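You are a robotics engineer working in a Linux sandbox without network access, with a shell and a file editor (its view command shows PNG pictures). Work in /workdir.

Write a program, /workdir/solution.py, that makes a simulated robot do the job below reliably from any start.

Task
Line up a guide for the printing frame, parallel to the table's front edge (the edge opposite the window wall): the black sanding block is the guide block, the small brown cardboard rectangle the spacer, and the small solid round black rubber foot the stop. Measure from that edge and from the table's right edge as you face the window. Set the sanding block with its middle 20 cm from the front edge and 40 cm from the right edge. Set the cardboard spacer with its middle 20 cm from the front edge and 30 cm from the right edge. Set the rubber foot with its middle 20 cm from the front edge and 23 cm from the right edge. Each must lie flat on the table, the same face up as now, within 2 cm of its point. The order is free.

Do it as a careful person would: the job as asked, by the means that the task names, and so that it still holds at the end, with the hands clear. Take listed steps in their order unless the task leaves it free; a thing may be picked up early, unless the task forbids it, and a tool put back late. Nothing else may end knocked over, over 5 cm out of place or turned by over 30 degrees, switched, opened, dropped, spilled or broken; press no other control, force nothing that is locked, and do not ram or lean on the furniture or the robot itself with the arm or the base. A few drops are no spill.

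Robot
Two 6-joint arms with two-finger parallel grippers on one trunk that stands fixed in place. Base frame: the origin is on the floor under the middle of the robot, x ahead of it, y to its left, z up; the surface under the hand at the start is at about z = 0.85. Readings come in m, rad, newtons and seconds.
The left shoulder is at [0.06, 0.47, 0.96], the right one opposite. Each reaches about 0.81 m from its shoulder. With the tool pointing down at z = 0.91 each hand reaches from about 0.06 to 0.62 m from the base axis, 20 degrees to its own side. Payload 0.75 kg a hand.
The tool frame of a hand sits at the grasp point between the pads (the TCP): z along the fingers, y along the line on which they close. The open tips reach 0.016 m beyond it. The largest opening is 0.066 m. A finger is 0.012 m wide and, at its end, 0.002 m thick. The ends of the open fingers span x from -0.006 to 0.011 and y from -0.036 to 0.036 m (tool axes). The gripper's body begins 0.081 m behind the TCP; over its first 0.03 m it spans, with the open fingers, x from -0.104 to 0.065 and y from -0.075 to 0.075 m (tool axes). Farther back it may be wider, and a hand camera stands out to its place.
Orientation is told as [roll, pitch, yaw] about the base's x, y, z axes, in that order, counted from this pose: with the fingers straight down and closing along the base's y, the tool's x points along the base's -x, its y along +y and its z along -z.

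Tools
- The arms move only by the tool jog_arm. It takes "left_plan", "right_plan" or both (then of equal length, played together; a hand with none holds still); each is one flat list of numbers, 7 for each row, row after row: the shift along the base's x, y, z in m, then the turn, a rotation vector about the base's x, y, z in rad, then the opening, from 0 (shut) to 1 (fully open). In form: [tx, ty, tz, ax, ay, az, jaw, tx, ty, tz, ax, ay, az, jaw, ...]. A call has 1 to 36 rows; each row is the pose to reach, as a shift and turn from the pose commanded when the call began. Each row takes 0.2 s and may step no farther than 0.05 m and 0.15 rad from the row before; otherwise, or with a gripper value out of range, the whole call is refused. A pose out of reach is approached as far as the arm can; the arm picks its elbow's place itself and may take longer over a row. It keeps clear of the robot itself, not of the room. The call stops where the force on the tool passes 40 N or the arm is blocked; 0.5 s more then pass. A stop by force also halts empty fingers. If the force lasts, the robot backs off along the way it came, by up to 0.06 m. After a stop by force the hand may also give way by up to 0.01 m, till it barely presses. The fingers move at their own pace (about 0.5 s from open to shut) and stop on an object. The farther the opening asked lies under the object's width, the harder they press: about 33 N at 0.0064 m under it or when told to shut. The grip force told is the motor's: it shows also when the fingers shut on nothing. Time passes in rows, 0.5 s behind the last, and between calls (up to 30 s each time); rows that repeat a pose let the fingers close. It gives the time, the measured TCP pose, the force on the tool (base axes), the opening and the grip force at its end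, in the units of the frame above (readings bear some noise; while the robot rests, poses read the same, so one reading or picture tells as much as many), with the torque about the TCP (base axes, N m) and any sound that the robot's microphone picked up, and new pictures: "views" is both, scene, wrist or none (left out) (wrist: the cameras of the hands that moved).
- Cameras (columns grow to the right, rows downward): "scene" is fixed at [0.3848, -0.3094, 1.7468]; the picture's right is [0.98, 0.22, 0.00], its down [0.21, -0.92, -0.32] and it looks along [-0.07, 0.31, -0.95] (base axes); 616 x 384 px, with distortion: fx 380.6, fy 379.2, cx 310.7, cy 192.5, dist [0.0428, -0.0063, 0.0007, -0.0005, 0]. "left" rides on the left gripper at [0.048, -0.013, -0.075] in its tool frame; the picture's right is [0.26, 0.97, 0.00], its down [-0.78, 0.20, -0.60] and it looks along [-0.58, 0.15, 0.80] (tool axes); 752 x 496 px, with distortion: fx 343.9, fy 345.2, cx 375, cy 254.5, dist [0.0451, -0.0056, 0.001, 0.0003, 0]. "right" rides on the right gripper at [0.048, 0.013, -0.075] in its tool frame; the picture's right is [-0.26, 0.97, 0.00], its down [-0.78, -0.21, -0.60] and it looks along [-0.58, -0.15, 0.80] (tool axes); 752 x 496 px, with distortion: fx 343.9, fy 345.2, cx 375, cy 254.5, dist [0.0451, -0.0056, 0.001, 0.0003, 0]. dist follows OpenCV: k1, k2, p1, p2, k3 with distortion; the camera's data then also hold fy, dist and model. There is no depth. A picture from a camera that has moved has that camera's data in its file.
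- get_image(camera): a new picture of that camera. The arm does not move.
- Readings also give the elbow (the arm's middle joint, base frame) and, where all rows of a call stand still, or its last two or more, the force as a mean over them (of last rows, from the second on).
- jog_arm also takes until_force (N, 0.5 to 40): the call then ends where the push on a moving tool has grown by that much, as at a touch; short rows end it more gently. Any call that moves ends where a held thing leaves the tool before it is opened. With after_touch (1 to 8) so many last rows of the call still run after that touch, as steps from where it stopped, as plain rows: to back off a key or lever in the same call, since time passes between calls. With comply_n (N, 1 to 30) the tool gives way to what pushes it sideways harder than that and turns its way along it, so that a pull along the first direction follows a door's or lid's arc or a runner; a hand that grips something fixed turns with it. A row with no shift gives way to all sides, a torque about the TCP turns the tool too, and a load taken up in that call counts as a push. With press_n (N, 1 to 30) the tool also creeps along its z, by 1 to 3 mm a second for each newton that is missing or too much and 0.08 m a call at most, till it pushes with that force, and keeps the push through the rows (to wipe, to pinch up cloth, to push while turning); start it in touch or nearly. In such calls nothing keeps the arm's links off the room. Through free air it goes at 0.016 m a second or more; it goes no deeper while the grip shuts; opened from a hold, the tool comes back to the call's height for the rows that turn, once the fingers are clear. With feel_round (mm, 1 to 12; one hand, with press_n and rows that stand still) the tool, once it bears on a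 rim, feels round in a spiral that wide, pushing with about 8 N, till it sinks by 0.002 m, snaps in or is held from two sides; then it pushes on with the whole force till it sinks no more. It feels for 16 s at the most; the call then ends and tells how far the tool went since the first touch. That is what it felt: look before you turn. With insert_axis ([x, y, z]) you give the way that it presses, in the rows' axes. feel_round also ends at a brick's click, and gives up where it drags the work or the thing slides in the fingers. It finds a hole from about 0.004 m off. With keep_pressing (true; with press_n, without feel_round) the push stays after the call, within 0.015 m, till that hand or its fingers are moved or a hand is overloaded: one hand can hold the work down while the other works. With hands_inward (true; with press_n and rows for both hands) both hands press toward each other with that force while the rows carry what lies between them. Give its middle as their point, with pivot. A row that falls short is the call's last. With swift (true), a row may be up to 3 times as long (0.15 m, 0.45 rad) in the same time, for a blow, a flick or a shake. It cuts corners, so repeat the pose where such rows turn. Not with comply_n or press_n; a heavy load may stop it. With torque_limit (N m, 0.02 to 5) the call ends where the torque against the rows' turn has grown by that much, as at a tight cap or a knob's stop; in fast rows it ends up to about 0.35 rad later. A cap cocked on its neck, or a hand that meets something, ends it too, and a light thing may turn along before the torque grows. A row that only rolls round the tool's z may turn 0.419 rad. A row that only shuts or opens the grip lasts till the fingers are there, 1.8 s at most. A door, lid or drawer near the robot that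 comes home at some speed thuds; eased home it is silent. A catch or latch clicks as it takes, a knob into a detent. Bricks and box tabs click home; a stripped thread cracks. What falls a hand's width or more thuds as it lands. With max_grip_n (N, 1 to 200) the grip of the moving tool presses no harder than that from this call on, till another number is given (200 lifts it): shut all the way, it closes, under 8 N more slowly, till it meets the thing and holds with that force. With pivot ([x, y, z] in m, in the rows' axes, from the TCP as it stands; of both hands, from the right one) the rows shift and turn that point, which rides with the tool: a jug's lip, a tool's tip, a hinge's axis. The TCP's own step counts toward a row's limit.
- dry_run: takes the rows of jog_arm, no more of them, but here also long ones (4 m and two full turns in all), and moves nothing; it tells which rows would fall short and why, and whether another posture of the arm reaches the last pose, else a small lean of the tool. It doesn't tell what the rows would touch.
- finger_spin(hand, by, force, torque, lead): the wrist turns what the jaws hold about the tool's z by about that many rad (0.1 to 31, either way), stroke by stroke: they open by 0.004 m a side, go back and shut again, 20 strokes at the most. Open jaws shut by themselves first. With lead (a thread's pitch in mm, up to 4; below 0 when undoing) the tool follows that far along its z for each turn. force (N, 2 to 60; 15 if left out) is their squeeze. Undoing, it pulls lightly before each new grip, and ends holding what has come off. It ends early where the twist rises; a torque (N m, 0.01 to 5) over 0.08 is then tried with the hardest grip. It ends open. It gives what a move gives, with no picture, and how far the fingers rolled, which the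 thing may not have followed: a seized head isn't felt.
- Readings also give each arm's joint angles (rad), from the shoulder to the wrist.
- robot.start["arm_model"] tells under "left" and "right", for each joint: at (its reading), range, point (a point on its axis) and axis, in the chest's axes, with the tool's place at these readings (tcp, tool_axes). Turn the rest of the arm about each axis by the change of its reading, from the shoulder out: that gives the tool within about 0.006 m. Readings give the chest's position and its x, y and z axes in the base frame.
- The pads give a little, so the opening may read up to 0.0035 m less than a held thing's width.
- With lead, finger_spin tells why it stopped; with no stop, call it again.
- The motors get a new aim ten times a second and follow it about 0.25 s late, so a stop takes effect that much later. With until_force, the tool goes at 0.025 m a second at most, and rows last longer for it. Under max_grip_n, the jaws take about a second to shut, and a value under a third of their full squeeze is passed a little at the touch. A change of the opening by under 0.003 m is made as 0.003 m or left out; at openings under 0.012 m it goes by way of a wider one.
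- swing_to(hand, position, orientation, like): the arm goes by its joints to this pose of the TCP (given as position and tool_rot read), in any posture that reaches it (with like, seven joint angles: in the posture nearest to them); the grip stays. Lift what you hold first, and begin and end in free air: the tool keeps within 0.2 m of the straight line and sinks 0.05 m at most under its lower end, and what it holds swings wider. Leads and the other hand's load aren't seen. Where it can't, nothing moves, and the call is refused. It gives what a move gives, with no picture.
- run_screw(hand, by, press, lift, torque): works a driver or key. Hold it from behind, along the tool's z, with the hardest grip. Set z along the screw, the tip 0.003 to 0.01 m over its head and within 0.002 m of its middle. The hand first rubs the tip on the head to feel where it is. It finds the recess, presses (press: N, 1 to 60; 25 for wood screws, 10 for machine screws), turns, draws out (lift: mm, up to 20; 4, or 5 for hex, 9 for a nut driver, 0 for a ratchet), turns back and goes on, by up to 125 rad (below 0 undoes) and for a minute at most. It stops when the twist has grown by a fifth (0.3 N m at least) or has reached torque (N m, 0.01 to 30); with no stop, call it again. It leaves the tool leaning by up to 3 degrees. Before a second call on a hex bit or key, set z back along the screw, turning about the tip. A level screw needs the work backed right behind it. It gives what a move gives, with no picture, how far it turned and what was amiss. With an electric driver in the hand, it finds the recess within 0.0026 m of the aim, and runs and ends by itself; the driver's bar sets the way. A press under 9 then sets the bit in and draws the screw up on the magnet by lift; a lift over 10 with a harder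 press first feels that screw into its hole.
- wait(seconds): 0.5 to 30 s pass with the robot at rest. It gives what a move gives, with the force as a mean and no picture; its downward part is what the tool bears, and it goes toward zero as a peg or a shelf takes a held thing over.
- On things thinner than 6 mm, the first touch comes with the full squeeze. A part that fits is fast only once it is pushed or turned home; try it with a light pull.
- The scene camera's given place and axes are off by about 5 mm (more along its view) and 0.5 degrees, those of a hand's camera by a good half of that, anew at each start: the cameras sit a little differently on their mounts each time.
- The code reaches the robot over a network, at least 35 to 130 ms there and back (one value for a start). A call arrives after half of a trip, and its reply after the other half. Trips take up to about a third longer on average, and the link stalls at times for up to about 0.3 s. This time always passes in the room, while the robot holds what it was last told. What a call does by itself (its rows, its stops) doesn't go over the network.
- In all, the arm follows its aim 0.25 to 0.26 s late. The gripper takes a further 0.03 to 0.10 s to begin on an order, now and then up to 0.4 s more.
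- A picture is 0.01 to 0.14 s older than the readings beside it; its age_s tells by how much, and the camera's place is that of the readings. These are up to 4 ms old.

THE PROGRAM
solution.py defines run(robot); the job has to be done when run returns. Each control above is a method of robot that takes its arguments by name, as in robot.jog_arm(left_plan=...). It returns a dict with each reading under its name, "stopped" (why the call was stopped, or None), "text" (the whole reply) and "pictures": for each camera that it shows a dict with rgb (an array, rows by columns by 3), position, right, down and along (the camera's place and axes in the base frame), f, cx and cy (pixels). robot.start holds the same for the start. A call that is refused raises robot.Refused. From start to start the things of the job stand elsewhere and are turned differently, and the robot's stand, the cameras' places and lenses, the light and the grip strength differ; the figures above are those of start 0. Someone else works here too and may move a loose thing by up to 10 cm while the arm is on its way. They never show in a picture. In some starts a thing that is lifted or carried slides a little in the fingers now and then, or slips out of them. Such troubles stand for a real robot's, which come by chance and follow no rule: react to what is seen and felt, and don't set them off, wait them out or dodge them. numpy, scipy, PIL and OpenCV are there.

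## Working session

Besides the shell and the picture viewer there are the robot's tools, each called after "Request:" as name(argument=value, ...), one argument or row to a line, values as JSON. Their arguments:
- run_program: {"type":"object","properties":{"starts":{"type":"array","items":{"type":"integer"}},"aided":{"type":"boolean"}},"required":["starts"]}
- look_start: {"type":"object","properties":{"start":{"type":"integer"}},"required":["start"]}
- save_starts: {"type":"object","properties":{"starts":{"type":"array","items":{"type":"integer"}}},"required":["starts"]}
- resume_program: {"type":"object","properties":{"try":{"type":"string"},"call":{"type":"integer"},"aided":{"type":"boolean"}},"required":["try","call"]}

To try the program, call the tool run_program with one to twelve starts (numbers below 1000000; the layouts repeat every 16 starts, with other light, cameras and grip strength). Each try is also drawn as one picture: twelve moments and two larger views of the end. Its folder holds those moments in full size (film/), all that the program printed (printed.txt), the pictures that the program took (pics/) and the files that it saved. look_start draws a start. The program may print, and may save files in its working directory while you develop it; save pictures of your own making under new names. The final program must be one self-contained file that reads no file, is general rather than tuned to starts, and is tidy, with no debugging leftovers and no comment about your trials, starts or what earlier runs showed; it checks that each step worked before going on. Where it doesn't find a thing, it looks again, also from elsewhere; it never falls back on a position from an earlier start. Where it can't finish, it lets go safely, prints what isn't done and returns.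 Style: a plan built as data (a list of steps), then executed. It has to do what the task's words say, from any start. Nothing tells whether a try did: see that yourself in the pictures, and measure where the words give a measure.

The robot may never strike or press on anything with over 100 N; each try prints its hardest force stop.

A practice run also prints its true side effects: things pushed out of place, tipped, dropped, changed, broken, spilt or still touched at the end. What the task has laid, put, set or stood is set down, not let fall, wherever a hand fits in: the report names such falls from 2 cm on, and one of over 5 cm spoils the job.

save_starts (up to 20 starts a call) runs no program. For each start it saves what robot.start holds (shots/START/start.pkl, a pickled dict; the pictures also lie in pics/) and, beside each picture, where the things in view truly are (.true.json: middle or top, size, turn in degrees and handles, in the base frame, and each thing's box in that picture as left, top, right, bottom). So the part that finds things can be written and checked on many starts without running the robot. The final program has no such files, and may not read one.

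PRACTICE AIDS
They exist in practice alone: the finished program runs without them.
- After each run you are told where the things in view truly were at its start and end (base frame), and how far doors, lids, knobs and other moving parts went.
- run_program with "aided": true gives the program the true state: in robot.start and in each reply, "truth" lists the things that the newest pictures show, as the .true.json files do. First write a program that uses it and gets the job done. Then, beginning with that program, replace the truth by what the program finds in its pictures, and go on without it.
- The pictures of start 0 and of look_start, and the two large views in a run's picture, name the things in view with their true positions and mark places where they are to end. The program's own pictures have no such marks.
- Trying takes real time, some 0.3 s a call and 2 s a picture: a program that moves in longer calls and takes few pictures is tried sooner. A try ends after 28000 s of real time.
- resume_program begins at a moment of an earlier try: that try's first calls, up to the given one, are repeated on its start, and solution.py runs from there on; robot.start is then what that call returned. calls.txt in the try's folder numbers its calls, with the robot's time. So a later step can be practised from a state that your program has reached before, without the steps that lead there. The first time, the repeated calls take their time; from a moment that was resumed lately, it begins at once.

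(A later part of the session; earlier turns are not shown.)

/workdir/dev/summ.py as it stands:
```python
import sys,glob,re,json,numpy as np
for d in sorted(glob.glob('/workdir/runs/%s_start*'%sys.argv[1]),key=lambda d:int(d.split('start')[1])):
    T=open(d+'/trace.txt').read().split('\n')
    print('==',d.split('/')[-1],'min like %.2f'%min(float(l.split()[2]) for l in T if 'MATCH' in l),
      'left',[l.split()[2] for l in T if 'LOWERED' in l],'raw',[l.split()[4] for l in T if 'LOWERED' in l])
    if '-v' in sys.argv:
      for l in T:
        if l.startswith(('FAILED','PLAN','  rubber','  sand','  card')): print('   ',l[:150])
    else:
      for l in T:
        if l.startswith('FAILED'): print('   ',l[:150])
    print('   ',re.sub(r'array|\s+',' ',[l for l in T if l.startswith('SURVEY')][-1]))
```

```bash
cd /workdir; python dev/summ.py 009 | cut -c1-260; awk '/STEP view_target rubber/{c++} c==1' runs/009_start1/trace.txt | cut -c1-190 | head -50
```

```text
== 009_start0 min like 0.50 left ['-1.3', '-0.7', '-0.8', '5.8', '-1.6', '0.6'] raw ['1.1', '2.2', '1.1', '4.5', '2.3', '2.1']
    SURVEY ('cardbo',  ([-3.5, -0.8]), 1.4) ('rubber',  ([ 3.1, -1.8]), 0.0) ('sandin',  ([ 1.5, -5.8]), 1.4)
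== 009_start1 min like 0.71 left ['0.4', '0.8', '12.5', '12.9', '13.2', '12.6', '12.9', '12.9', '12.5', '13.5', '12.9', '12.8', '13.4', '12.9', '13.1'] raw ['1.8', '1.3', '0.0', '0.1', '0.4', '0.1', '0.2', '0.2', '0.1', '0.0', '0.3', '0.2', '0.2', '0.0', '0.0'
    FAILED the fingers met something over the rubber foot
    FAILED the fingers met something over the rubber foot
    FAILED the fingers met something over the rubber foot
    FAILED the fingers met something over the rubber foot
    FAILED the fingers met something over the rubber foot
    FAILED the fingers met something over the rubber foot
    FAILED the fingers met something over the rubber foot
    FAILED the fingers met something over the rubber foot
    FAILED the fingers met something over the rubber foot
    FAILED the fingers met something over the rubber foot
    FAILED the fingers met something over the rubber foot
    FAILED the fingers met something over the rubber foot
    FAILED the right hand was stopped: stopped in row 2 (right hand): the force on the tool passed its limit at 46 N (the readings are from after the stop
    FAILED the fingers met something over the rubber foot
    SURVEY ('cardbo',  ([-0.4, 1.4]), 1.0) ('rubber',  ([-151.3, -126.7]), 0.0) ('sandin',  ([-131.6, 164.4]), -1.9)
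== 009_start3 min like 0.70 left ['-0.2', '-1.6', '-1.3', '-0.6', '0.6', '0.2'] raw ['5.7', '5.1', '0.4', '0.0', '3.7', '3.5']
    SURVEY ('cardbo',  ([-1.7, -2.3]), -0.0) ('rubber',  ([ 0.5, -0.8]), 0.0) ('sandin',  ([-1.2, -1.3]), 1.7)
== 009_start5 min like 0.75 left ['2.8', '2.2', '-0.4', '-1.3', '2.4', '3.6', '3.6', '4.4', '-1.8', '-2.5'] raw ['0.7', '0.6', '-7.1', '-8.0', '1.2', '1.3', '1.1', '1.3', '-7.6', '-7.9']
    SURVEY ('cardbo',  ([2.4, 2.2]), 0.2) ('rubber',  ([-2.5, 2.2]), 0.0) ('sandin',  ([-4.4, -2.3]), -3.3)
== 009_start7 min like 0.65 left ['4.7', '3.7', '3.5', '2.3', '0.9', '-1.1'] raw ['0.1', '0.9', '-0.5', '-0.6', '-0.8', '-2.0']
    SURVEY ('cardbo',  ([-1.6, -0.5]), 1.7) ('rubber',  ([-1.1, 2.5]), 0.0) ('sandin',  ([ 4.9, -1.5]), -1.1)
== 009_start8 min like 0.69 left ['-0.8', '0.5', '1.6', '2.0', '0.6', '5.6'] raw ['1.4', '3.4', '-0.7', '-0.4', '-6.8', '-3.7']
    SURVEY ('cardbo',  ([-0.2, 0.7]), 0.2) ('rubber',  ([-2.5, 0.2]), 0.0) ('sandin',  ([ 0.6, -0.8]), 0.7)
== 009_start10 min like 0.69 left ['2.0', '1.7', '7.3', '7.5', '0.8', '5.4', '7.2', '7.1'] raw ['0.1', '1.2', '-0.2', '-0.6', '-0.9', '2.9', '-0.5', '-0.7']
    SURVEY ('cardbo',  ([ 1.1, -0.9]), 1.3) ('rubber',  ([ 5.8, -4.9]), 0.0) ('sandin',  ([-1.2, -1.9]), 0.7)
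== 009_start11 min like 0.73 left ['-1.9', '-1.7', '0.8', '14.0', '0.1', '-2.6'] raw ['4.7', '5.7', '0.6', '14.5', '1.7', '0.0']
    FAILED the right hand was stopped: stopped in row 2 (right hand): the held thing left the tool; the commanded pose is now the measured one
    SURVEY ('cardbo',  ([-4.4, 1.5]), 1.9) ('rubber',  ([4.3, 1.5]), 0.0) ('sandin',  ([-3.1, 0.5]), 0.7)
== 009_start12 min like 0.59 left ['3.9', '4.3', '-0.0', '3.7', '3.4', '3.8', '2.8', '3.4'] raw ['0.6', '0.4', '-2.4', '0.5', '2.1', '2.1', '0.1', '-0.0']
    SURVEY ('cardbo',  ([-0.4, -0.5]), 0.3) ('rubber',  ([2.2, 1. ]), 0.0) ('sandin',  ([-0.4, -0.5]), -1.4)
== 009_start13 min like 0.78 left ['2.4', '1.3', '1.7', '0.4', '1.6', '0.6', '-0.6'] raw ['0.3', '-0.3', '0.1', '3.1', '2.9', '-0.7', '-1.5']
    FAILED the fingers missed the cardboard spacer
    SURVEY ('cardbo',  ([-0.6, 1. ]), 0.6) ('rubber',  ([-0.6, 1.5]), 0.0) ('sandin',  ([-0.1, -0. ]), -1.1)
== 009_start14 min like 0.70 left ['1.0', '3.3', '4.1', '4.6', '2.0', '1.2', '0.8'] raw ['-0.3', '2.4', '1.2', '0.9', '0.9', '7.3', '4.5']
    FAILED the fingers missed the rubber foot
    SURVEY ('cardbo',  ([ 1.1, -3.9]), 1.3) ('rubber',  ([0.8, 0.1]), 0.0) ('sandin',  ([ 3.9, -3.9]), -0.4)
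== 009_start15 min like 0.64 left ['4.3', '3.6', '5.4', '6.5', '-0.0', '1.6'] raw ['3.1', '2.7', '1.1', '0.9', '5.8', '4.2']
    SURVEY ('cardbo',  ([0.7, 0.3]), 0.3) ('rubber',  ([1.8, 0.8]), 0.0) ('sandin',  ([-1.8, -1.7]), 0.3)
STEP view_target rubber foot
    53 t  87.9 r cmd [ 96.  532.9 -90.7] [ 1.7 -9.1 45.5] -> p [367.8 -64.1 986. ] [-1.6 -8.5 45.7] F [-11.7 -17.7  -5.5] gap 66.0 gf 0.1  
    54 t  89.1 r cmd [0. 0. 0.] [0. 0. 0.] -> p [367.9 -63.9 986.2] [-1.6 -8.5 45.7] F [-11.1 -15.9  -5.3] gap 66.0 gf 0.0  
      truth ('sandin', array([266., 292., 870.]), -90.0, 0) ('cardbo', array([394.,  34., 852.]), -90.0, 0) ('rubber', array([ 248., -159.,  856.]), 60.0, 0)
   MATCH far 0.88 [ 0.4  1.4 -0.7] [ 8.2 -5.9 15. ] 1.2s
    55 t  91.6 r cmd [ -3.7   1.6 -44.1] [0.3 0.1 0.3] -> p [365.1 -60.8 947.4] [-1.3 -9.3 46.2] F [1.8 2.8 6.5] gap 66.0 gf 0.1  
    56 t  92.6 r cmd [0. 0. 0.] [0. 0. 0.] -> p [364.9 -60.8 947. ] [-1.3 -9.2 46.2] F [1.7 1.9 5.7] gap 66.0 gf 0.0  
      truth ('sandin', array([266., 292., 870.]), -90.0, 0) ('cardbo', array([394.,  34., 852.]), -90.0, 0) ('rubber', array([ 248., -159.,  856.]), 60.0, 0)
   MATCH close 0.76 [ 0.3  1.1 -0.9] [ 7.8 -6.  13.4] 0.1s
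STEP aim rubber foot
    57 t  94.8 r cmd [-152.9 -129.4   45.3] [-0.3  0.6 -0.1] -> p [ 212.4 -190.1  986.6] [-1.3 -7.9 46.1] F [ 6.2 11.9  0.6] gap 66.0 gf 0.2  
    58 t  95.9 r cmd [0. 0. 0.] [0. 0. 0.] -> p [ 211.9 -191.   986. ] [-1.4 -7.7 46.1] F [5.1 9.5 0.4] gap 66.0 gf 0.2  
      truth ('sandin', array([266., 292., 870.]), -90.0, 0) ('cardbo', array([394.,  34., 852.]), -90.0, 0) ('rubber', array([ 248., -159.,  856.]), 60.0, 0)
   MATCH far 0.88 [ 0.1  1.4 -1.1] [ 4.3 -8.6 14.3] 0.9s
    59 t  98.1 r cmd [  4.9   4.7 -43.2] [ 1.1 -0.7  0.2] -> p [ 214.8 -187.   951.8] [ -0.4 -10.2  46.2] F [0.  1.5 7.5] gap 66.0 gf 0.0  
    60 t  99.1 r cmd [0. 0. 0.] [0. 0. 0.] -> p [ 214.9 -187.2  951.4] [ -0.4 -10.2  46.2] F [-0.8  1.   6.8] gap 66.0 gf 0.0  
      truth ('sandin', array([266., 292., 870.]), -90.0, 0) ('cardbo', array([394.,  34., 852.]), -90.0, 0) ('rubber', array([ 248., -159.,  856.]), 60.0, 0)
   MATCH close 0.84 [ 0.2  1.2 -1.1] [ 4.9 -9.8 12.5] 0.1s
   CAND rubber foot wrist [('0.89', array([ 253.5, -162.5]), 0.0), ('0.89', array([ 253.5, -162. ]), 0.0), ('0.81', array([ 253.5, -164.5]), 0.0)] 0.2s
STEP grip rubber foot
    61 t 100.7 r cmd [ 34.5  35.3 -31.8] [-1.5  0.6  0. ] -> p [ 247.1 -156.6  914.2] [-1.2 -8.  46.2] F [ -7.9 -10.5  -0.8] gap 66.0 gf 0.0  
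    62 t 101.8 r cmd [  2.3   4.7 -25.6] [ 0.6 -0.4  0.1] -> p [ 252.2 -147.3  893.9] [-0.9 -9.4 46.3] F [1.1 2.2 6.6] gap 66.0 gf 0.1  
    63 t 102.8 r cmd [-2.8 -4.6  0. ] [-0.6  0.3 -0. ] -> p [ 249.8 -151.5  889.6] [-1.1 -8.6 46.3] F [-0.6  2.2  1.7] gap 66.0 gf 0.1  
    64 t 103.8 r cmd [ -0.3  -0.3 -12. ] [ 0.1 -0.   0. ] -> p [ 249.5 -151.5  882.1] [-0.9 -9.  46.2] F [1.4 1.7 6.8] gap 66.0 gf 0.1  
    65 t 104.8 r cmd [ -0.1  -0.3 -11. ] [-0.2  0.1  0.1] -> p [ 249.5 -151.7  871.4] [-0.9 -9.  46.3] F [0.7 1.7 6.5] gap 66.0 gf 0.0  
    66 t 106.0 r cmd [-0.1 -0.2 -6.7] [-0.2  0.1 -0. ] -> p [ 250.3 -151.8  867. ] [-1.3 -8.9 46.3] F [ 3.7  3.6 16.9] gap 65.5 gf 0.0  
    67 t 107.0 r cmd [-0.6 -0.1 -5. ] [0.1 0.2 0. ] -> p [ 250.3 -151.8  867. ] [-1.3 -9.2 46.3] F [-2.  -2.4 23.3] gap 65.5 gf 0.0  
    68 t 108.0 r cmd [-0.6 -0.1 -5. ] [-0.1  0.4  0. ] -> p [ 250.5 -151.6  867. ] [-0.9 -9.3 46. ] F [-4.2 -4.1 36.8] gap 66.0 gf 0.1  
    69 t 109.0 r cmd [0. 0. 6.] [0. 0. 0.] -> p [ 250.3 -151.7  867.1] [-0.9 -9.2 46. ] F [-2.3 -4.3 19.2] gap 66.0 gf 0.0  
   LOWERED left 12.5 raw 0.0 xy [-0.9 -0.2] rot [-0.4  0.2  0.3]
FAILED the fingers met something over the rubber foot
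    70 t 110.1 r cmd [ 0.  0. 15.] [ 0. -0. -0.] -> p [ 245.5 -157.   866.7] [-1.2 -7.  46.6] F [-3.6 -8.1 -4.5] gap 66.0 gf 0.1  
    71 t 111.1 r cmd [ 4.8  5.3 15. ] [ 1.8 -1.3 -0.5] -> p [ 249.3 -153.4  874. ] [-1.3 -8.1 46.2] F [  0.   -1.1 -10.7] gap 66.0 gf 0.0  
    72 t 112.1 r cmd [ 1.   1.7 15. ] [ 1.1 -0.5 -0.2] -> p [ 250.4 -150.8  888.6] [-0.9 -8.9 45.8] F [ -0.8   0.1 -11. ] gap 66.0 gf 0.1  
    73 t 113.8 r cmd [-0.1 -0.9 68.9] [ 0.2 -0.2  0.2] -> p [ 252.4 -148.6  956.7] [-1.  -9.  45.7] F [ 0.8  0.1 -9.3] gap 66.0 gf 0.0  
    74 t 117.4 r cmd [  17.6 -451.4  123.3] [ -2.7   8.9 -45.5] -> p [ 270.2 -594.3 1094.9] [ 1.3 -2.4  0. ] F [-8.   7.2 -9.8] gap 66.0 gf 0.0  
   CAND cardboard spacer scene [('1.07', array([404.,  36.]), 1.7), ('1.03', array([402. ,  36.5]), 2.3), ('1.03', array([406.,  36.]), 1.7)] 0.6s
   CAND rubber foot scene [('0.86', array([ 254., -162.]), 0.0), ('0.86', array([ 254., -162.]), 0.0), ('0.83', array([ 255., -164.]), 0.0)] 0.2s
   CAND sanding block scene [('0.93', array([271.5, 299. ]), -91.1), ('0.80', array([274. , 299.5]), 86.0), ('0.68', array([271.5, 280. ]), -90.6)] 0.7s
SURVEY ('cardbo', array([-0.4,  1.4]), 1.0) ('rubber', array([-151.3, -126.7]), 0.0) ('sandin', array([-131.6,  164.4]), -1.9)
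PLAN 0.1s 
  rubber foot right head 45 lean 16 [ 254. -162.] -> [405. -35.] cost 2.0 
  sanding block left head -91 lean 0 [272. 299.] -> [403. 135.] cost 0.9
```

```bash
cd /workdir; f(){ n=$(grep -n FAILED runs/009_start$1/trace.txt | head -1 | cut -d: -f1); sed -n "$((n-$2)),$((n+$3))p" runs/009_start$1/trace.txt | sed 's/array//g' | cut -c1-175; echo; }; f 13 19 16; f 14 19 14
```

```text
   MATCH far 0.83 [-2.2 -0.4  2.2] [-6.1 -0.1  1.4] 0.8s
    14 t  30.1 l cmd [  6.    2.6 -32.6] [-1.6 -0.5  0. ] -> p [198.3 104.4 959.3] [  2.2 -15.7  -2. ] F [  2.6 -16.1   2.6] gap 66.0 gf 0.1  
    15 t  31.1 l cmd [0. 0. 0.] [0. 0. 0.] -> p [198.4 104.7 958.9] [  2.2 -15.7  -2. ] F [  2.2 -14.8   2.5] gap 66.0 gf 0.0  
      truth ('sandin', ([264., 207., 870.]), -90.0, 0) ('cardbo', ([260., 101., 852.]), -90.0, 0) ('rubber', ([284., -22., 856.]), 69.0, 0)
   MATCH close 0.78 [-2.4 -0.3  2. ] [-7.   0.1  2.1] 0.1s
   CAND cardboard spacer wrist [('1.08', ([257.5, 104.5]), 0.6), ('1.04', ([257.5, 106.5]), -0.6), ('1.03', ([259.5, 104. ]), 1.1)] 0.6s
STEP grip cardboard spacer
    16 t  33.1 l cmd [ 64.6  -0.3 -28.2] [ 0.3 -0.   0. ] -> p [261.1 108.3 936.3] [  1.7 -15.7  -1.5] F [-6.9 15.5 -0.8] gap 55.9 gf 0.0  
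    17 t  34.3 l cmd [  1.9  -3.9 -44.6] [ 0.7 -0.  -0.4] -> p [266.7  99.8 896.7] [  1.4 -16.1  -2.2] F [ 0.2 -3.2  7.1] gap 55.9 gf 0.0  
    18 t  35.2 l cmd [-3.7  4.6  0. ] [1.  0.4 0.4] -> p [264.9 105.  895.1] [  2.7 -15.7  -2. ] F [ 2.8 -3.9  3.7] gap 55.9 gf 0.1  
    19 t  36.2 l cmd [ -1.3  -0.5 -11.8] [-0.2  0.  -0.1] -> p [262.7 105.9 884.6] [  2.8 -15.7  -1.9] F [ 2.1 -1.8  6. ] gap 55.9 gf 0.1  
    20 t  37.2 l cmd [ 0.2 -1.1 -7.6] [-0.2  0.  -0.2] -> p [262.6 103.5 877.8] [  2.2 -15.8  -2.1] F [ 2.6 -3.9  6.6] gap 55.9 gf 0.1  
    21 t  38.1 l cmd [ 0.3  0.6 -4.9] [0.2 0.1 0.1] -> p [262.4 104.7 872.4] [  2.3 -15.7  -2.2] F [ 1.5 -3.8  7.5] gap 55.9 gf 0.0  
    22 t  39.1 l cmd [ 0.5 -0.2 -3. ] [0.1 0.  0.1] -> p [262.5 105.4 868.1] [  2.5 -15.6  -2.3] F [-3.1  4.7  5.2] gap 55.9 gf 0.1  
    23 t  40.1 l cmd [ 0.4 -0.7 -3. ] [-0.  -0.1  0.2] -> p [262.4 105.4 868.1] [  2.5 -15.6  -2.2] F [-4.2  8.5  8.5] gap 55.9 gf 0.1  
    24 t  41.0 l cmd [ 0.5 -0.7 -3. ] [-0.  -0.1  0.1] -> p [262.5 104.8 867.9] [  2.4 -15.8  -2.1] F [-5.5 10.2 14. ] gap 54.9 gf 0.1  
    25 t  42.0 l cmd [0. 0. 6.] [0. 0. 0.] -> p [262.3 105.2 868.1] [  2.6 -15.9  -2. ] F [-5.8 10.6  5.3] gap 55.6 gf 0.0  
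   LOWERED left 2.4 raw 0.3 xy [ 0.7 -0.8] rot [-0.1  0.2 -0.1]
    26 t  46.6 l cmd [0. 0. 0.] [0. 0. 0.] -> p [262.8 102.2 867.9] [  2.2 -15.9  -1.9] F [-1.9  1.6  4. ] gap 0.0 gf 25.7  
FAILED the fingers missed the cardboard spacer
    27 t  47.7 l cmd [0. 0. 0.] [0. 0. 0.] -> p [262.8 105.2 868. ] [  3.  -15.7  -2.2] F [-2.  -0.5 10.6] gap 13.0 gf 0.0  
    28 t  48.7 l cmd [ 0.  0. 15.] [ 0. -0.  0.] -> p [260.9 109.3 868.7] [  4.3 -15.   -2.4] F [-2.6  4.9 -6.3] gap 14.0 gf 0.1  
    29 t  49.7 l cmd [ 1.9 -4.1 15. ] [-1.3 -0.6 -0.1] -> p [262.3 105.4 878.1] [  3.5 -15.4  -2.1] F [ -0.9   1.6 -10.6] gap 14.0 gf 0.0  
    30 t  50.6 l cmd [ 0.5 -0.2 15. ] [-0.5 -0.3 -0.2] -> p [263.6 105.1 893.5] [  3.4 -15.8  -1.9] F [ -0.5   1.3 -10.5] gap 14.0 gf 0.0  
    31 t  52.2 l cmd [-0.8  0.1 74.4] [-0.4  0.1 -0.4] -> p [263.8 101.5 967.2] [  2.9 -15.5  -2.3] F [ -0.4   0.2 -10.2] gap 14.0 gf 0.0  
    32 t  56.0 l cmd [ 36.2 478.5 112.8] [-2.6 15.5  1.9] -> p [ 300.5  575.3 1096.4] [-3.  -0.9  0.7] F [ -9.4  -7.5 -11.3] gap 66.0 gf 0.2  
    33 t  58.7 r cmd [  -9.7 -336.6   30.9] [ 0.6 -0.4 -0. ] -> p [ 270.7 -595.6 1080.2] [ 0.9 -0.2  0. ] F [-7.7  5.9 -9. ] gap 66.0 gf 0.1  
      truth ('sandin', ([264., 207., 870.]), -90.0, 0) ('cardbo', ([360.,  98., 852.]), -92.0, 0) ('rubber', ([284., -22., 856.]), 69.0, 0)
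   CAND cardboard spacer scene [('1.07', ([357.5, 101. ]), -1.1), ('0.78', ([560., 482.]), 4.9), ('0.74', ([560. , 486.5]), 5.7)] 0.7s
   CAND rubber foot scene [('1.00', ([281.5, -17. ]), 0.0), ('0.95', ([281., -16.]), 0.0), ('0.45', ([522. , 193.5]), 0.0)] 0.2s
   CAND sanding block scene [('0.91', ([261., 211.]), -90.6), ('0.89', ([262., 211.]), 88.9), ('0.88', ([261., 210.]), -89.4)] 0.7s
SURVEY ('cardbo', ([-40.6,  56. ]), -1.1) ('rubber', ([-116.6,    8. ]), 0.0) ('sandin', ([-137.1,   66. ]), -0.6)
PLAN 0.1s 
  cardboard spacer left head -1 lean 16 [358. 101.] -> [398.  45.] cost 2.7 
  rubber foot right head 45 lean 8 [282. -17.] -> [398. -25.] cost 1.7 
  sanding block left head -91 lean 0 [261. 211.] -> [398. 145.] cost 0.8

      truth ('sandin', ([300., 150., 870.]), -90.0, 0) ('cardbo', ([402., -15., 852.]), -90.0, 0) ('rubber', ([ 333., -276.,  856.]), -30.0, 0)
   MATCH far 0.89 [-2.6  1.1  3. ] [ -0.4 -12.1   2.7] 1.3s
    54 t  82.6 r cmd [  0.2  -7.2 -53.9] [0.  0.2 0.4] -> p [ 308.2 -296.8  961. ] [ 0.9 -4.  42.1] F [-0.6  1.   6.5] gap 66.1 gf 0.0  
    55 t  83.6 r cmd [0. 0. 0.] [0. 0. 0.] -> p [ 307.8 -296.5  960.2] [ 1.3 -3.8 42.1] F [-1.5  1.2  4. ] gap 66.1 gf 0.2  
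      truth ('sandin', ([300., 150., 870.]), -90.0, 0) ('cardbo', ([402., -15., 852.]), -90.0, 0) ('rubber', ([ 333., -276.,  856.]), -30.0, 0)
   MATCH close 0.80 [-2.9  1.   3.1] [ -1.4 -11.5   2.9] 0.1s
   CAND rubber foot wrist [('0.95', ([ 331.5, -285.5]), 0.0), ('0.88', ([ 332., -288.]), 0.0), ('0.82', ([ 334.5, -288. ]), 0.0)] 0.2s
STEP grip rubber foot
    56 t  85.2 r cmd [ 26.9  24.3 -32.1] [-0.7  0.9 -0.2] -> p [ 331.4 -275.3  924.3] [ 1.5 -2.  42.1] F [-7.9 -7.5  0.1] gap 66.1 gf 0.0  
    57 t  86.2 r cmd [  3.3   3.1 -27.2] [ 0.4 -0.5 -0.2] -> p [ 339.2 -269.2  901.4] [ 1.2 -3.2 41.5] F [ 2.2 -0.4  5.2] gap 66.1 gf 0.0  
    58 t  87.2 r cmd [-4.5 -3.   0. ] [-0.2  0.6  0.4] -> p [ 334.3 -271.3  897.4] [ 1.7 -2.5 42.1] F [4.5 3.6 1.4] gap 66.1 gf 0.1  
    59 t  88.2 r cmd [  0.3  -0.7 -12. ] [-0.  -0.2 -0.1] -> p [ 334.5 -272.6  889.2] [ 1.3 -2.7 41.6] F [2.1 0.2 6.1] gap 66.1 gf 0.0  
    60 t  89.2 r cmd [  0.1   0.2 -10.4] [0.  0.1 0.2] -> p [ 335.3 -271.9  879.3] [ 1.3 -3.  42.1] F [1.8 1.  5.6] gap 66.1 gf 0.1  
    61 t  90.1 r cmd [-0.4 -0.2 -6.5] [-0.1  0.2 -0.2] -> p [ 334.8 -272.5  872.6] [ 1.3 -2.7 42.1] F [1.5 0.2 6.2] gap 66.1 gf 0.1  
    62 t  91.1 r cmd [-0.1  0.2 -3.8] [ 0.   0.1 -0.2] -> p [ 333.6 -272.5  868. ] [ 1.7 -2.2 41.7] F [-0.6  1.   5.8] gap 66.1 gf 0.1  
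    63 t  92.1 r cmd [ 0.7  0.2 -3. ] [ 0.1 -0.4  0.1] -> p [ 334.8 -272.3  867.1] [ 1.4 -2.8 41.4] F [ 3.   1.8 16.1] gap 65.5 gf 0.2  
    64 t  93.1 r cmd [0. 0. 6.] [0. 0. 0.] -> p [ 334.5 -272.2  867.2] [ 1.4 -2.7 41.4] F [0.8 0.6 0.7] gap 65.8 gf 0.1  
   LOWERED left 4.1 raw 1.2 xy [ 0.2 -0. ] rot [0.  0.1 0.5]
    65 t  97.0 r cmd [0. 0. 0.] [0. 0. 0.] -> p [ 332.6 -273.   867. ] [ 1.6 -2.2 42. ] F [0.9 1.3 1.2] gap 0.0 gf 17.5  
FAILED the fingers missed the rubber foot
    66 t  98.2 r cmd [0. 0. 0.] [0. 0. 0.] -> p [ 332.6 -273.   867. ] [ 1.6 -2.2 42.1] F [-0.1  0.6  1.1] gap 14.0 gf 0.0  
    67 t  99.2 r cmd [ 0.  0. 15.] [ 0. -0.  0.] -> p [ 330.3 -275.3  873.6] [ 1.6 -1.  41.8] F [  1.5  -0.2 -10.2] gap 14.0 gf 0.1  
    68 t 100.2 r cmd [ 2.3  2.3 15. ] [ 0.8 -0.9  0.3] -> p [ 333.5 -272.8  888. ] [ 1.6 -1.9 42.1] F [ 1.8  3.  -8.6] gap 14.0 gf 0.0  
    69 t 101.8 r cmd [-0.9 -0.2 79.1] [ 0.2 -0.2  0. ] -> p [ 335.4 -271.2  966.8] [ 1.7 -2.2 42.2] F [ 0.7  0.1 -9.2] gap 14.0 gf 0.0  
    70 t 104.8 r cmd [ -65.4 -328.8  113.2] [ -2.4   1.4 -42.3] -> p [ 270.9 -597.5 1091. ] [ 0.1 -2.   0.2] F [-6.5  6.5 -9.3] gap 65.8 gf 0.1  
      truth ('sandin', ([300., 150., 870.]), -90.0, 0) ('cardbo', ([402., -15., 852.]), -90.0, 0) ('rubber', ([ 352., -218.,  856.]), -28.0, 0)
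   CAND cardboard spacer scene [('1.08', ([402.5, -25.5]), 1.1), ('0.54', ([534. , 414.5]), -0.6), ('0.53', ([516.5, 428.5]), -87.7)] 0.6s
   CAND rubber foot scene [('0.92', ([ 351.5, -226. ]), 0.0), ('0.92', ([ 351.5, -226. ]), 0.0), ('0.42', ([310. , 117.5]), 0.0)] 0.2s
   CAND sanding block scene [('0.84', ([301. , 138.5]), -91.7), ('0.82', ([302., 139.]), 87.7), ('0.57', ([ 621., -258.]), -9.7)] 0.7s
SURVEY ('cardbo', ([ 1.1, -3.9]), 1.3) ('rubber', ([ -49.7, -134.4]), 0.0) ('sandin', ([-100.6,   60.1]), -1.6)
PLAN 0.1s 
  rubber foot right head 45 lean 0 [ 352. -226.] -> [401. -92.] cost 0.1 
  sanding block left head -92 lean 0 [301. 139.] -> [402.  78.] cost 1.4
STEP view_target rubber foot
```

```bash
cd /workdir; f(){ n=$(grep -n FAILED runs/009_start$1/trace.txt | head -1 | cut -d: -f1); sed -n "$((n-$2)),$((n+$3))p" runs/009_start$1/trace.txt | sed 's/array//g' | cut -c1-175; echo; }; f 11 16 14; for s in 5 10 12; do grep -E "^(PLAN|  [a-z]|SURVEY|FAILED)" runs/009_start$s/trace.txt | sed 's/array//g' | cut -c1-150; echo; done
```

```text
    70 t 105.3 r cmd [ 0.1 -0.6 -3. ] [-0.  -0.1 -0. ] -> p [322.6 -11.4 869.4] [ -1.5 -24.6  47.7] F [-0.7 -2.7  9.8] gap 65.7 gf 0.1  
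    71 t 106.3 r cmd [ 0.  -1.1 -3. ] [ 0.   0.3 -0.1] -> p [322.6 -11.3 869.3] [ -1.4 -25.   47.8] F [-0.5 -0.7 14.5] gap 65.4 gf 0.1  
    72 t 107.4 r cmd [0. 0. 6.] [0. 0. 0.] -> p [322.6 -11.9 869.2] [ -1.  -24.8  47.1] F [-3.  -4.8  2.4] gap 66.0 gf 0.0  
   LOWERED left 0.8 raw 0.6 xy [ 0.  -1.1] rot [-0.4  0.2  0.2]
    73 t 109.8 r cmd [0. 0. 0.] [0. 0. 0.] -> p [320.6 -10.8 869.2] [ -0.8 -24.6  47.2] F [-1.1  2.2  5. ] gap 36.6 gf 12.1  
STEP carry rubber foot
    74 t 111.3 r cmd [ 0.  0. 13.] [-0.  0.  0.] -> p [320.  -14.7 869.2] [ -1.3 -23.1  47.7] F [-4.3 -6.9 -3.7] gap 36.3 gf 15.2  
    75 t 112.3 r cmd [ 0.6  3.9 13. ] [ 1.4 -0.7 -0.3] -> p [320.4 -14.2 871.1] [ -1.2 -23.1  47.1] F [ 2.   3.5 -6.7] gap 36.3 gf 15.7  
    76 t 113.5 r cmd [ 0.2  3.4 11.1] [ 1.3 -0.7  0.2] -> p [321.  -11.2 883.5] [ -1.1 -24.6  47. ] F [ 1.9  3.2 -7.1] gap 36.0 gf 15.5  
    77 t 114.9 r cmd [43.4 -5.4  0. ] [0.1 0.3 0.3] -> p [361.6 -13.2 903.9] [ -0.2 -26.8  46.9] F [ -9.1 -13.9  -0.2] gap 36.3 gf 15.3  
    78 t 116.5 r cmd [46.7 -9.2 -4.2] [-2.1  1.3  0.1] -> p [409.5 -22.4 898.7] [ -0.4 -24.5  47.6] F [-10.5 -14.3  -1.1] gap 35.4 gf 12.4  
    79 t 117.9 r cmd [42.6 -5.8  0. ] [-0.4 -0.1 -0.5] -> p [451.1 -26.4 897.1] [ -0.7 -24.1  47.2] F [-13.9 -14.1  -1. ] gap 35.4 gf 12.1  
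    80 t 119.0 r cmd [ 1.  -1.8  0. ] [ 0.  -0.1  0.1] -> p [453.8 -28.6 896.7] [ -0.7 -24.   47.1] F [-5.6 -4.7  0.2] gap 35.4 gf 12.4  
STEP set_down rubber foot
    81 t 120.0 r cmd [ -1.2   0.3 -11. ] [ 0.1 -0.1  0.1] -> p [454.7 -27.5 891.1] [ -0.7 -24.5  47.2] F [1.8 2.5 4.9] gap 35.4 gf 12.9  
    82 t 121.9 r cmd [-1.8 -0.5 -8.8] [-0.2  0.1  0. ] -> p [453.4 -28.9 881.1] [ -0.6 -24.4  47. ] F [-5.  -6.2 -2.4] gap 10.5 gf 0.0 stopped in row 2 (right hand): the held 
FAILED the right hand was stopped: stopped in row 2 (right hand): the held thing left the tool; the commanded pose is now the measured one
    83 t 122.9 r cmd [ 0.   0.  -5.8] [-0.  0. -0.] -> p [454.3 -27.7 880.7] [ -0.6 -24.9  47. ] F [6.  7.5 3.8] gap 0.0 gf 11.8  
    84 t 124.0 r cmd [-0.6 -0.8 -5.7] [-0.3  0.3  0. ] -> p [454.4 -27.5 880.5] [ -0.5 -25.1  47. ] F [4.8 5.9 8.2] gap 0.0 gf 12.2  
    85 t 125.0 r cmd [-0.7 -1.  -5.6] [-0.4  0.3 -0. ] -> p [454.4 -27.5 880.5] [ -0.5 -25.1  47. ] F [ -9.3 -10.    5.7] gap 0.0 gf 12.2  
    86 t 126.0 r cmd [-0.7 -1.  -5.6] [-0.4  0.3 -0. ] -> p [454.4 -27.5 880.2] [ -0.7 -25.1  47.1] F [-7.4 -8.9  9.4] gap 0.0 gf 12.1  
    87 t 127.0 r cmd [-0.7 -1.  -5.5] [-0.3  0.4 -0. ] -> p [454.5 -27.4 880.1] [ -0.7 -25.1  47.1] F [-6.9 -6.  13.8] gap 0.0 gf 12.7  
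    88 t 128.1 r cmd [0. 0. 6.] [0. 0. 0.] -> p [454.4 -27.5 880.5] [ -0.6 -24.9  47.1] F [-9.1 -9.5  6.4] gap 0.0 gf 12.3  
   LOWERED left 14.0 raw 14.5 xy [-1.  -1.4] rot [-0.3  0.4 -0.1]
    89 t 130.1 r cmd [0. 0. 0.] [0. 0. 0.] -> p [454.3 -27.1 881.1] [ -0.6 -24.9  47.1] F [-3.9 -4.1 -1.7] gap 14.1 gf 0.0  
    90 t 131.2 r cmd [ 0.  0. 15.] [-0.  0.  0.] -> p [451.7 -30.5 880.6] [ -0.4 -23.4  47.2] F [-1.3 -1.   0.5] gap 14.1 gf 0.0  
    91 t 132.2 r cmd [ 2.6  3.4 15. ] [ 0.9 -1.2 -0.2] -> p [451.6 -31.5 881.7] [ -0.8 -23.   46.7] F [-4.2 -6.4 -5.4] gap 14.1 gf 0.1  
    92 t 133.2 r cmd [ 2.7  4.4 15. ] [ 1.5 -1.2  0.5] -> p [454.7 -26.7 888.5] [ -0.7 -24.2  47.1] F [ 5.4  5.3 -5.2] gap 14.1 gf 0.0  
    93 t 134.2 r cmd [-0.4 -0.4 15. ] [ 0.5 -0.4  0. ] -> p [455.2 -26.3 903.6] [ -0.7 -25.   47.1] F [ 0.5  1.7 -7.3] gap 14.1 gf 0.1  
    94 t 135.9 r cmd [-0.9 -0.8 66.9] [-0.   0.1  0. ] -> p [457.1 -23.8 971.8] [ -0.4 -24.8  47. ] F [-1.1 -1.  -8. ] gap 14.1 gf 0.0  
    95 t 140.3 r cmd [-187.1 -576.2  108.2] [ -9.8  23.6 -46.1] -> p [ 269.5 -596.4 1107.1] [ 0.4 -2.8  0.2] F [-6.3  6.3 -8.8] gap 66.0 gf 0.1  

SURVEY ('cardbo', ([-120.1,   84.2]), 1.3) ('rubber', ([-116.5,  -54.8]), 0.0) ('sandin', ([-133.9,   77.2]), 0.1)
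PLAN 0.2s 
  rubber foot right head 45 lean 0 [ 299. -179.] -> [ 415. -125.] cost 0.1 
  sanding block left head -90 lean 16 [282. 123.] -> [415.  45.] cost 2.4 
  cardboard spacer right head 1 lean 16 [295.  30.] -> [375. -35.] cost 4.0 
  cardboard spacer right head -0 lean 8 [375. -35.] -> [415. -55.] cost 7.4
SURVEY ('cardbo', ([-120.1,   84.2]), 1.3) ('rubber', ([-2.5,  2.2]), 0.0) ('sandin', ([-133.9,   77.2]), -0.4)
SURVEY ('cardbo', ([-120.1,   84.2]), 1.3) ('rubber', ([-2.5,  2.2]), 0.0) ('sandin', ([-2.4, -0.3]), -3.9)
SURVEY ('cardbo', ([-41.1,  21.7]), 1.3) ('rubber', ([-2.5,  2.2]), 0.0) ('sandin', ([ 0.1, -3.3]), 6.7)
SURVEY ('cardbo', ([2.4, 2.2]), 0.2) ('rubber', ([-2.5,  2.2]), 0.0) ('sandin', ([ 0.1, -3.3]), 7.3)
PLAN 0.0s 
  sanding block left head -83 lean 16 [416.  42.] -> [415.  45.] cost 2.4
SURVEY ('cardbo', ([2.4, 2.2]), 0.2) ('rubber', ([-2.5,  2.2]), 0.0) ('sandin', ([-4.4, -2.3]), -3.3)

SURVEY ('cardbo', ([-145.9,   34.1]), 0.7) ('rubber', ([-114.2,   30.1]), 0.0) ('sandin', ([-122.2,  173.1]), -1.6)
PLAN 0.1s 
  cardboard spacer left head 1 lean 16 [255.  75.] -> [400.  41.] cost 2.9 
  rubber foot right head 45 lean 16 [286.   1.] -> [400. -29.] cost 2.0 
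  sanding block left head -92 lean 0 [279. 314.] -> [401. 141.] cost 1.0
SURVEY ('cardbo', ([ 1.1, -0.9]), 1.3) ('rubber', ([-115.7,   28.1]), 0.0) ('sandin', ([-122.2,  173.1]), -1.6)
SURVEY ('cardbo', ([ 1.1, -0.9]), 1.3) ('rubber', ([ 8.3, -5.9]), 0.0) ('sandin', ([-122.2,  173.1]), -1.6)
SURVEY ('cardbo', ([ 1.1, -0.9]), 1.3) ('rubber', ([ 7.8, -5.9]), 0.0) ('sandin', ([-1.2, -1.9]), 0.7)
PLAN 0.0s 
  rubber foot right head 45 lean 16 [408. -35.] -> [400. -29.] cost 1.8
SURVEY ('cardbo', ([ 1.1, -0.9]), 1.3) ('rubber', ([ 5.8, -4.9]), 0.0) ('sandin', ([-1.2, -1.9]), 0.7)

SURVEY ('cardbo', ([-111.9, -117.5]), 0.8) ('rubber', ([ -85.3, -135. ]), 0.0) ('sandin', ([-98.4, -17.5]), -1.4)
PLAN 0.1s 
  rubber foot right head 45 lean 16 [ 317. -169.] -> [402. -34.] cost 1.8 
  sanding block left head -91 lean 0 [303. 119.] -> [401. 136.] cost 0.8 
  cardboard spacer right head 1 lean 24 [290. -81.] -> [362.  16.] cost 6.3 
  cardboard spacer left head 0 lean 16 [362.  16.] -> [402.  36.] cost 7.7
SURVEY ('cardbo', ([-111.9, -117.5]), 0.8) ('rubber', ([2.2, 1. ]), 0.0) ('sandin', ([-98.4, -17.5]), -1.4)
SURVEY ('cardbo', ([-111.9, -117.5]), 0.8) ('rubber', ([2.2, 1. ]), 0.0) ('sandin', ([-0.4, -0.5]), -1.4)
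SURVEY ('cardbo', ([-41.9, -20. ]), -0.3) ('rubber', ([ 3.2, -2. ]), 0.0) ('sandin', ([ 0.1, -0.5]), -1.4)
SURVEY ('cardbo', ([-0.4, -0.5]), 0.3) ('rubber', ([2.2, 1. ]), 0.0) ('sandin', ([-0.4, -0.5]), -1.4)
```

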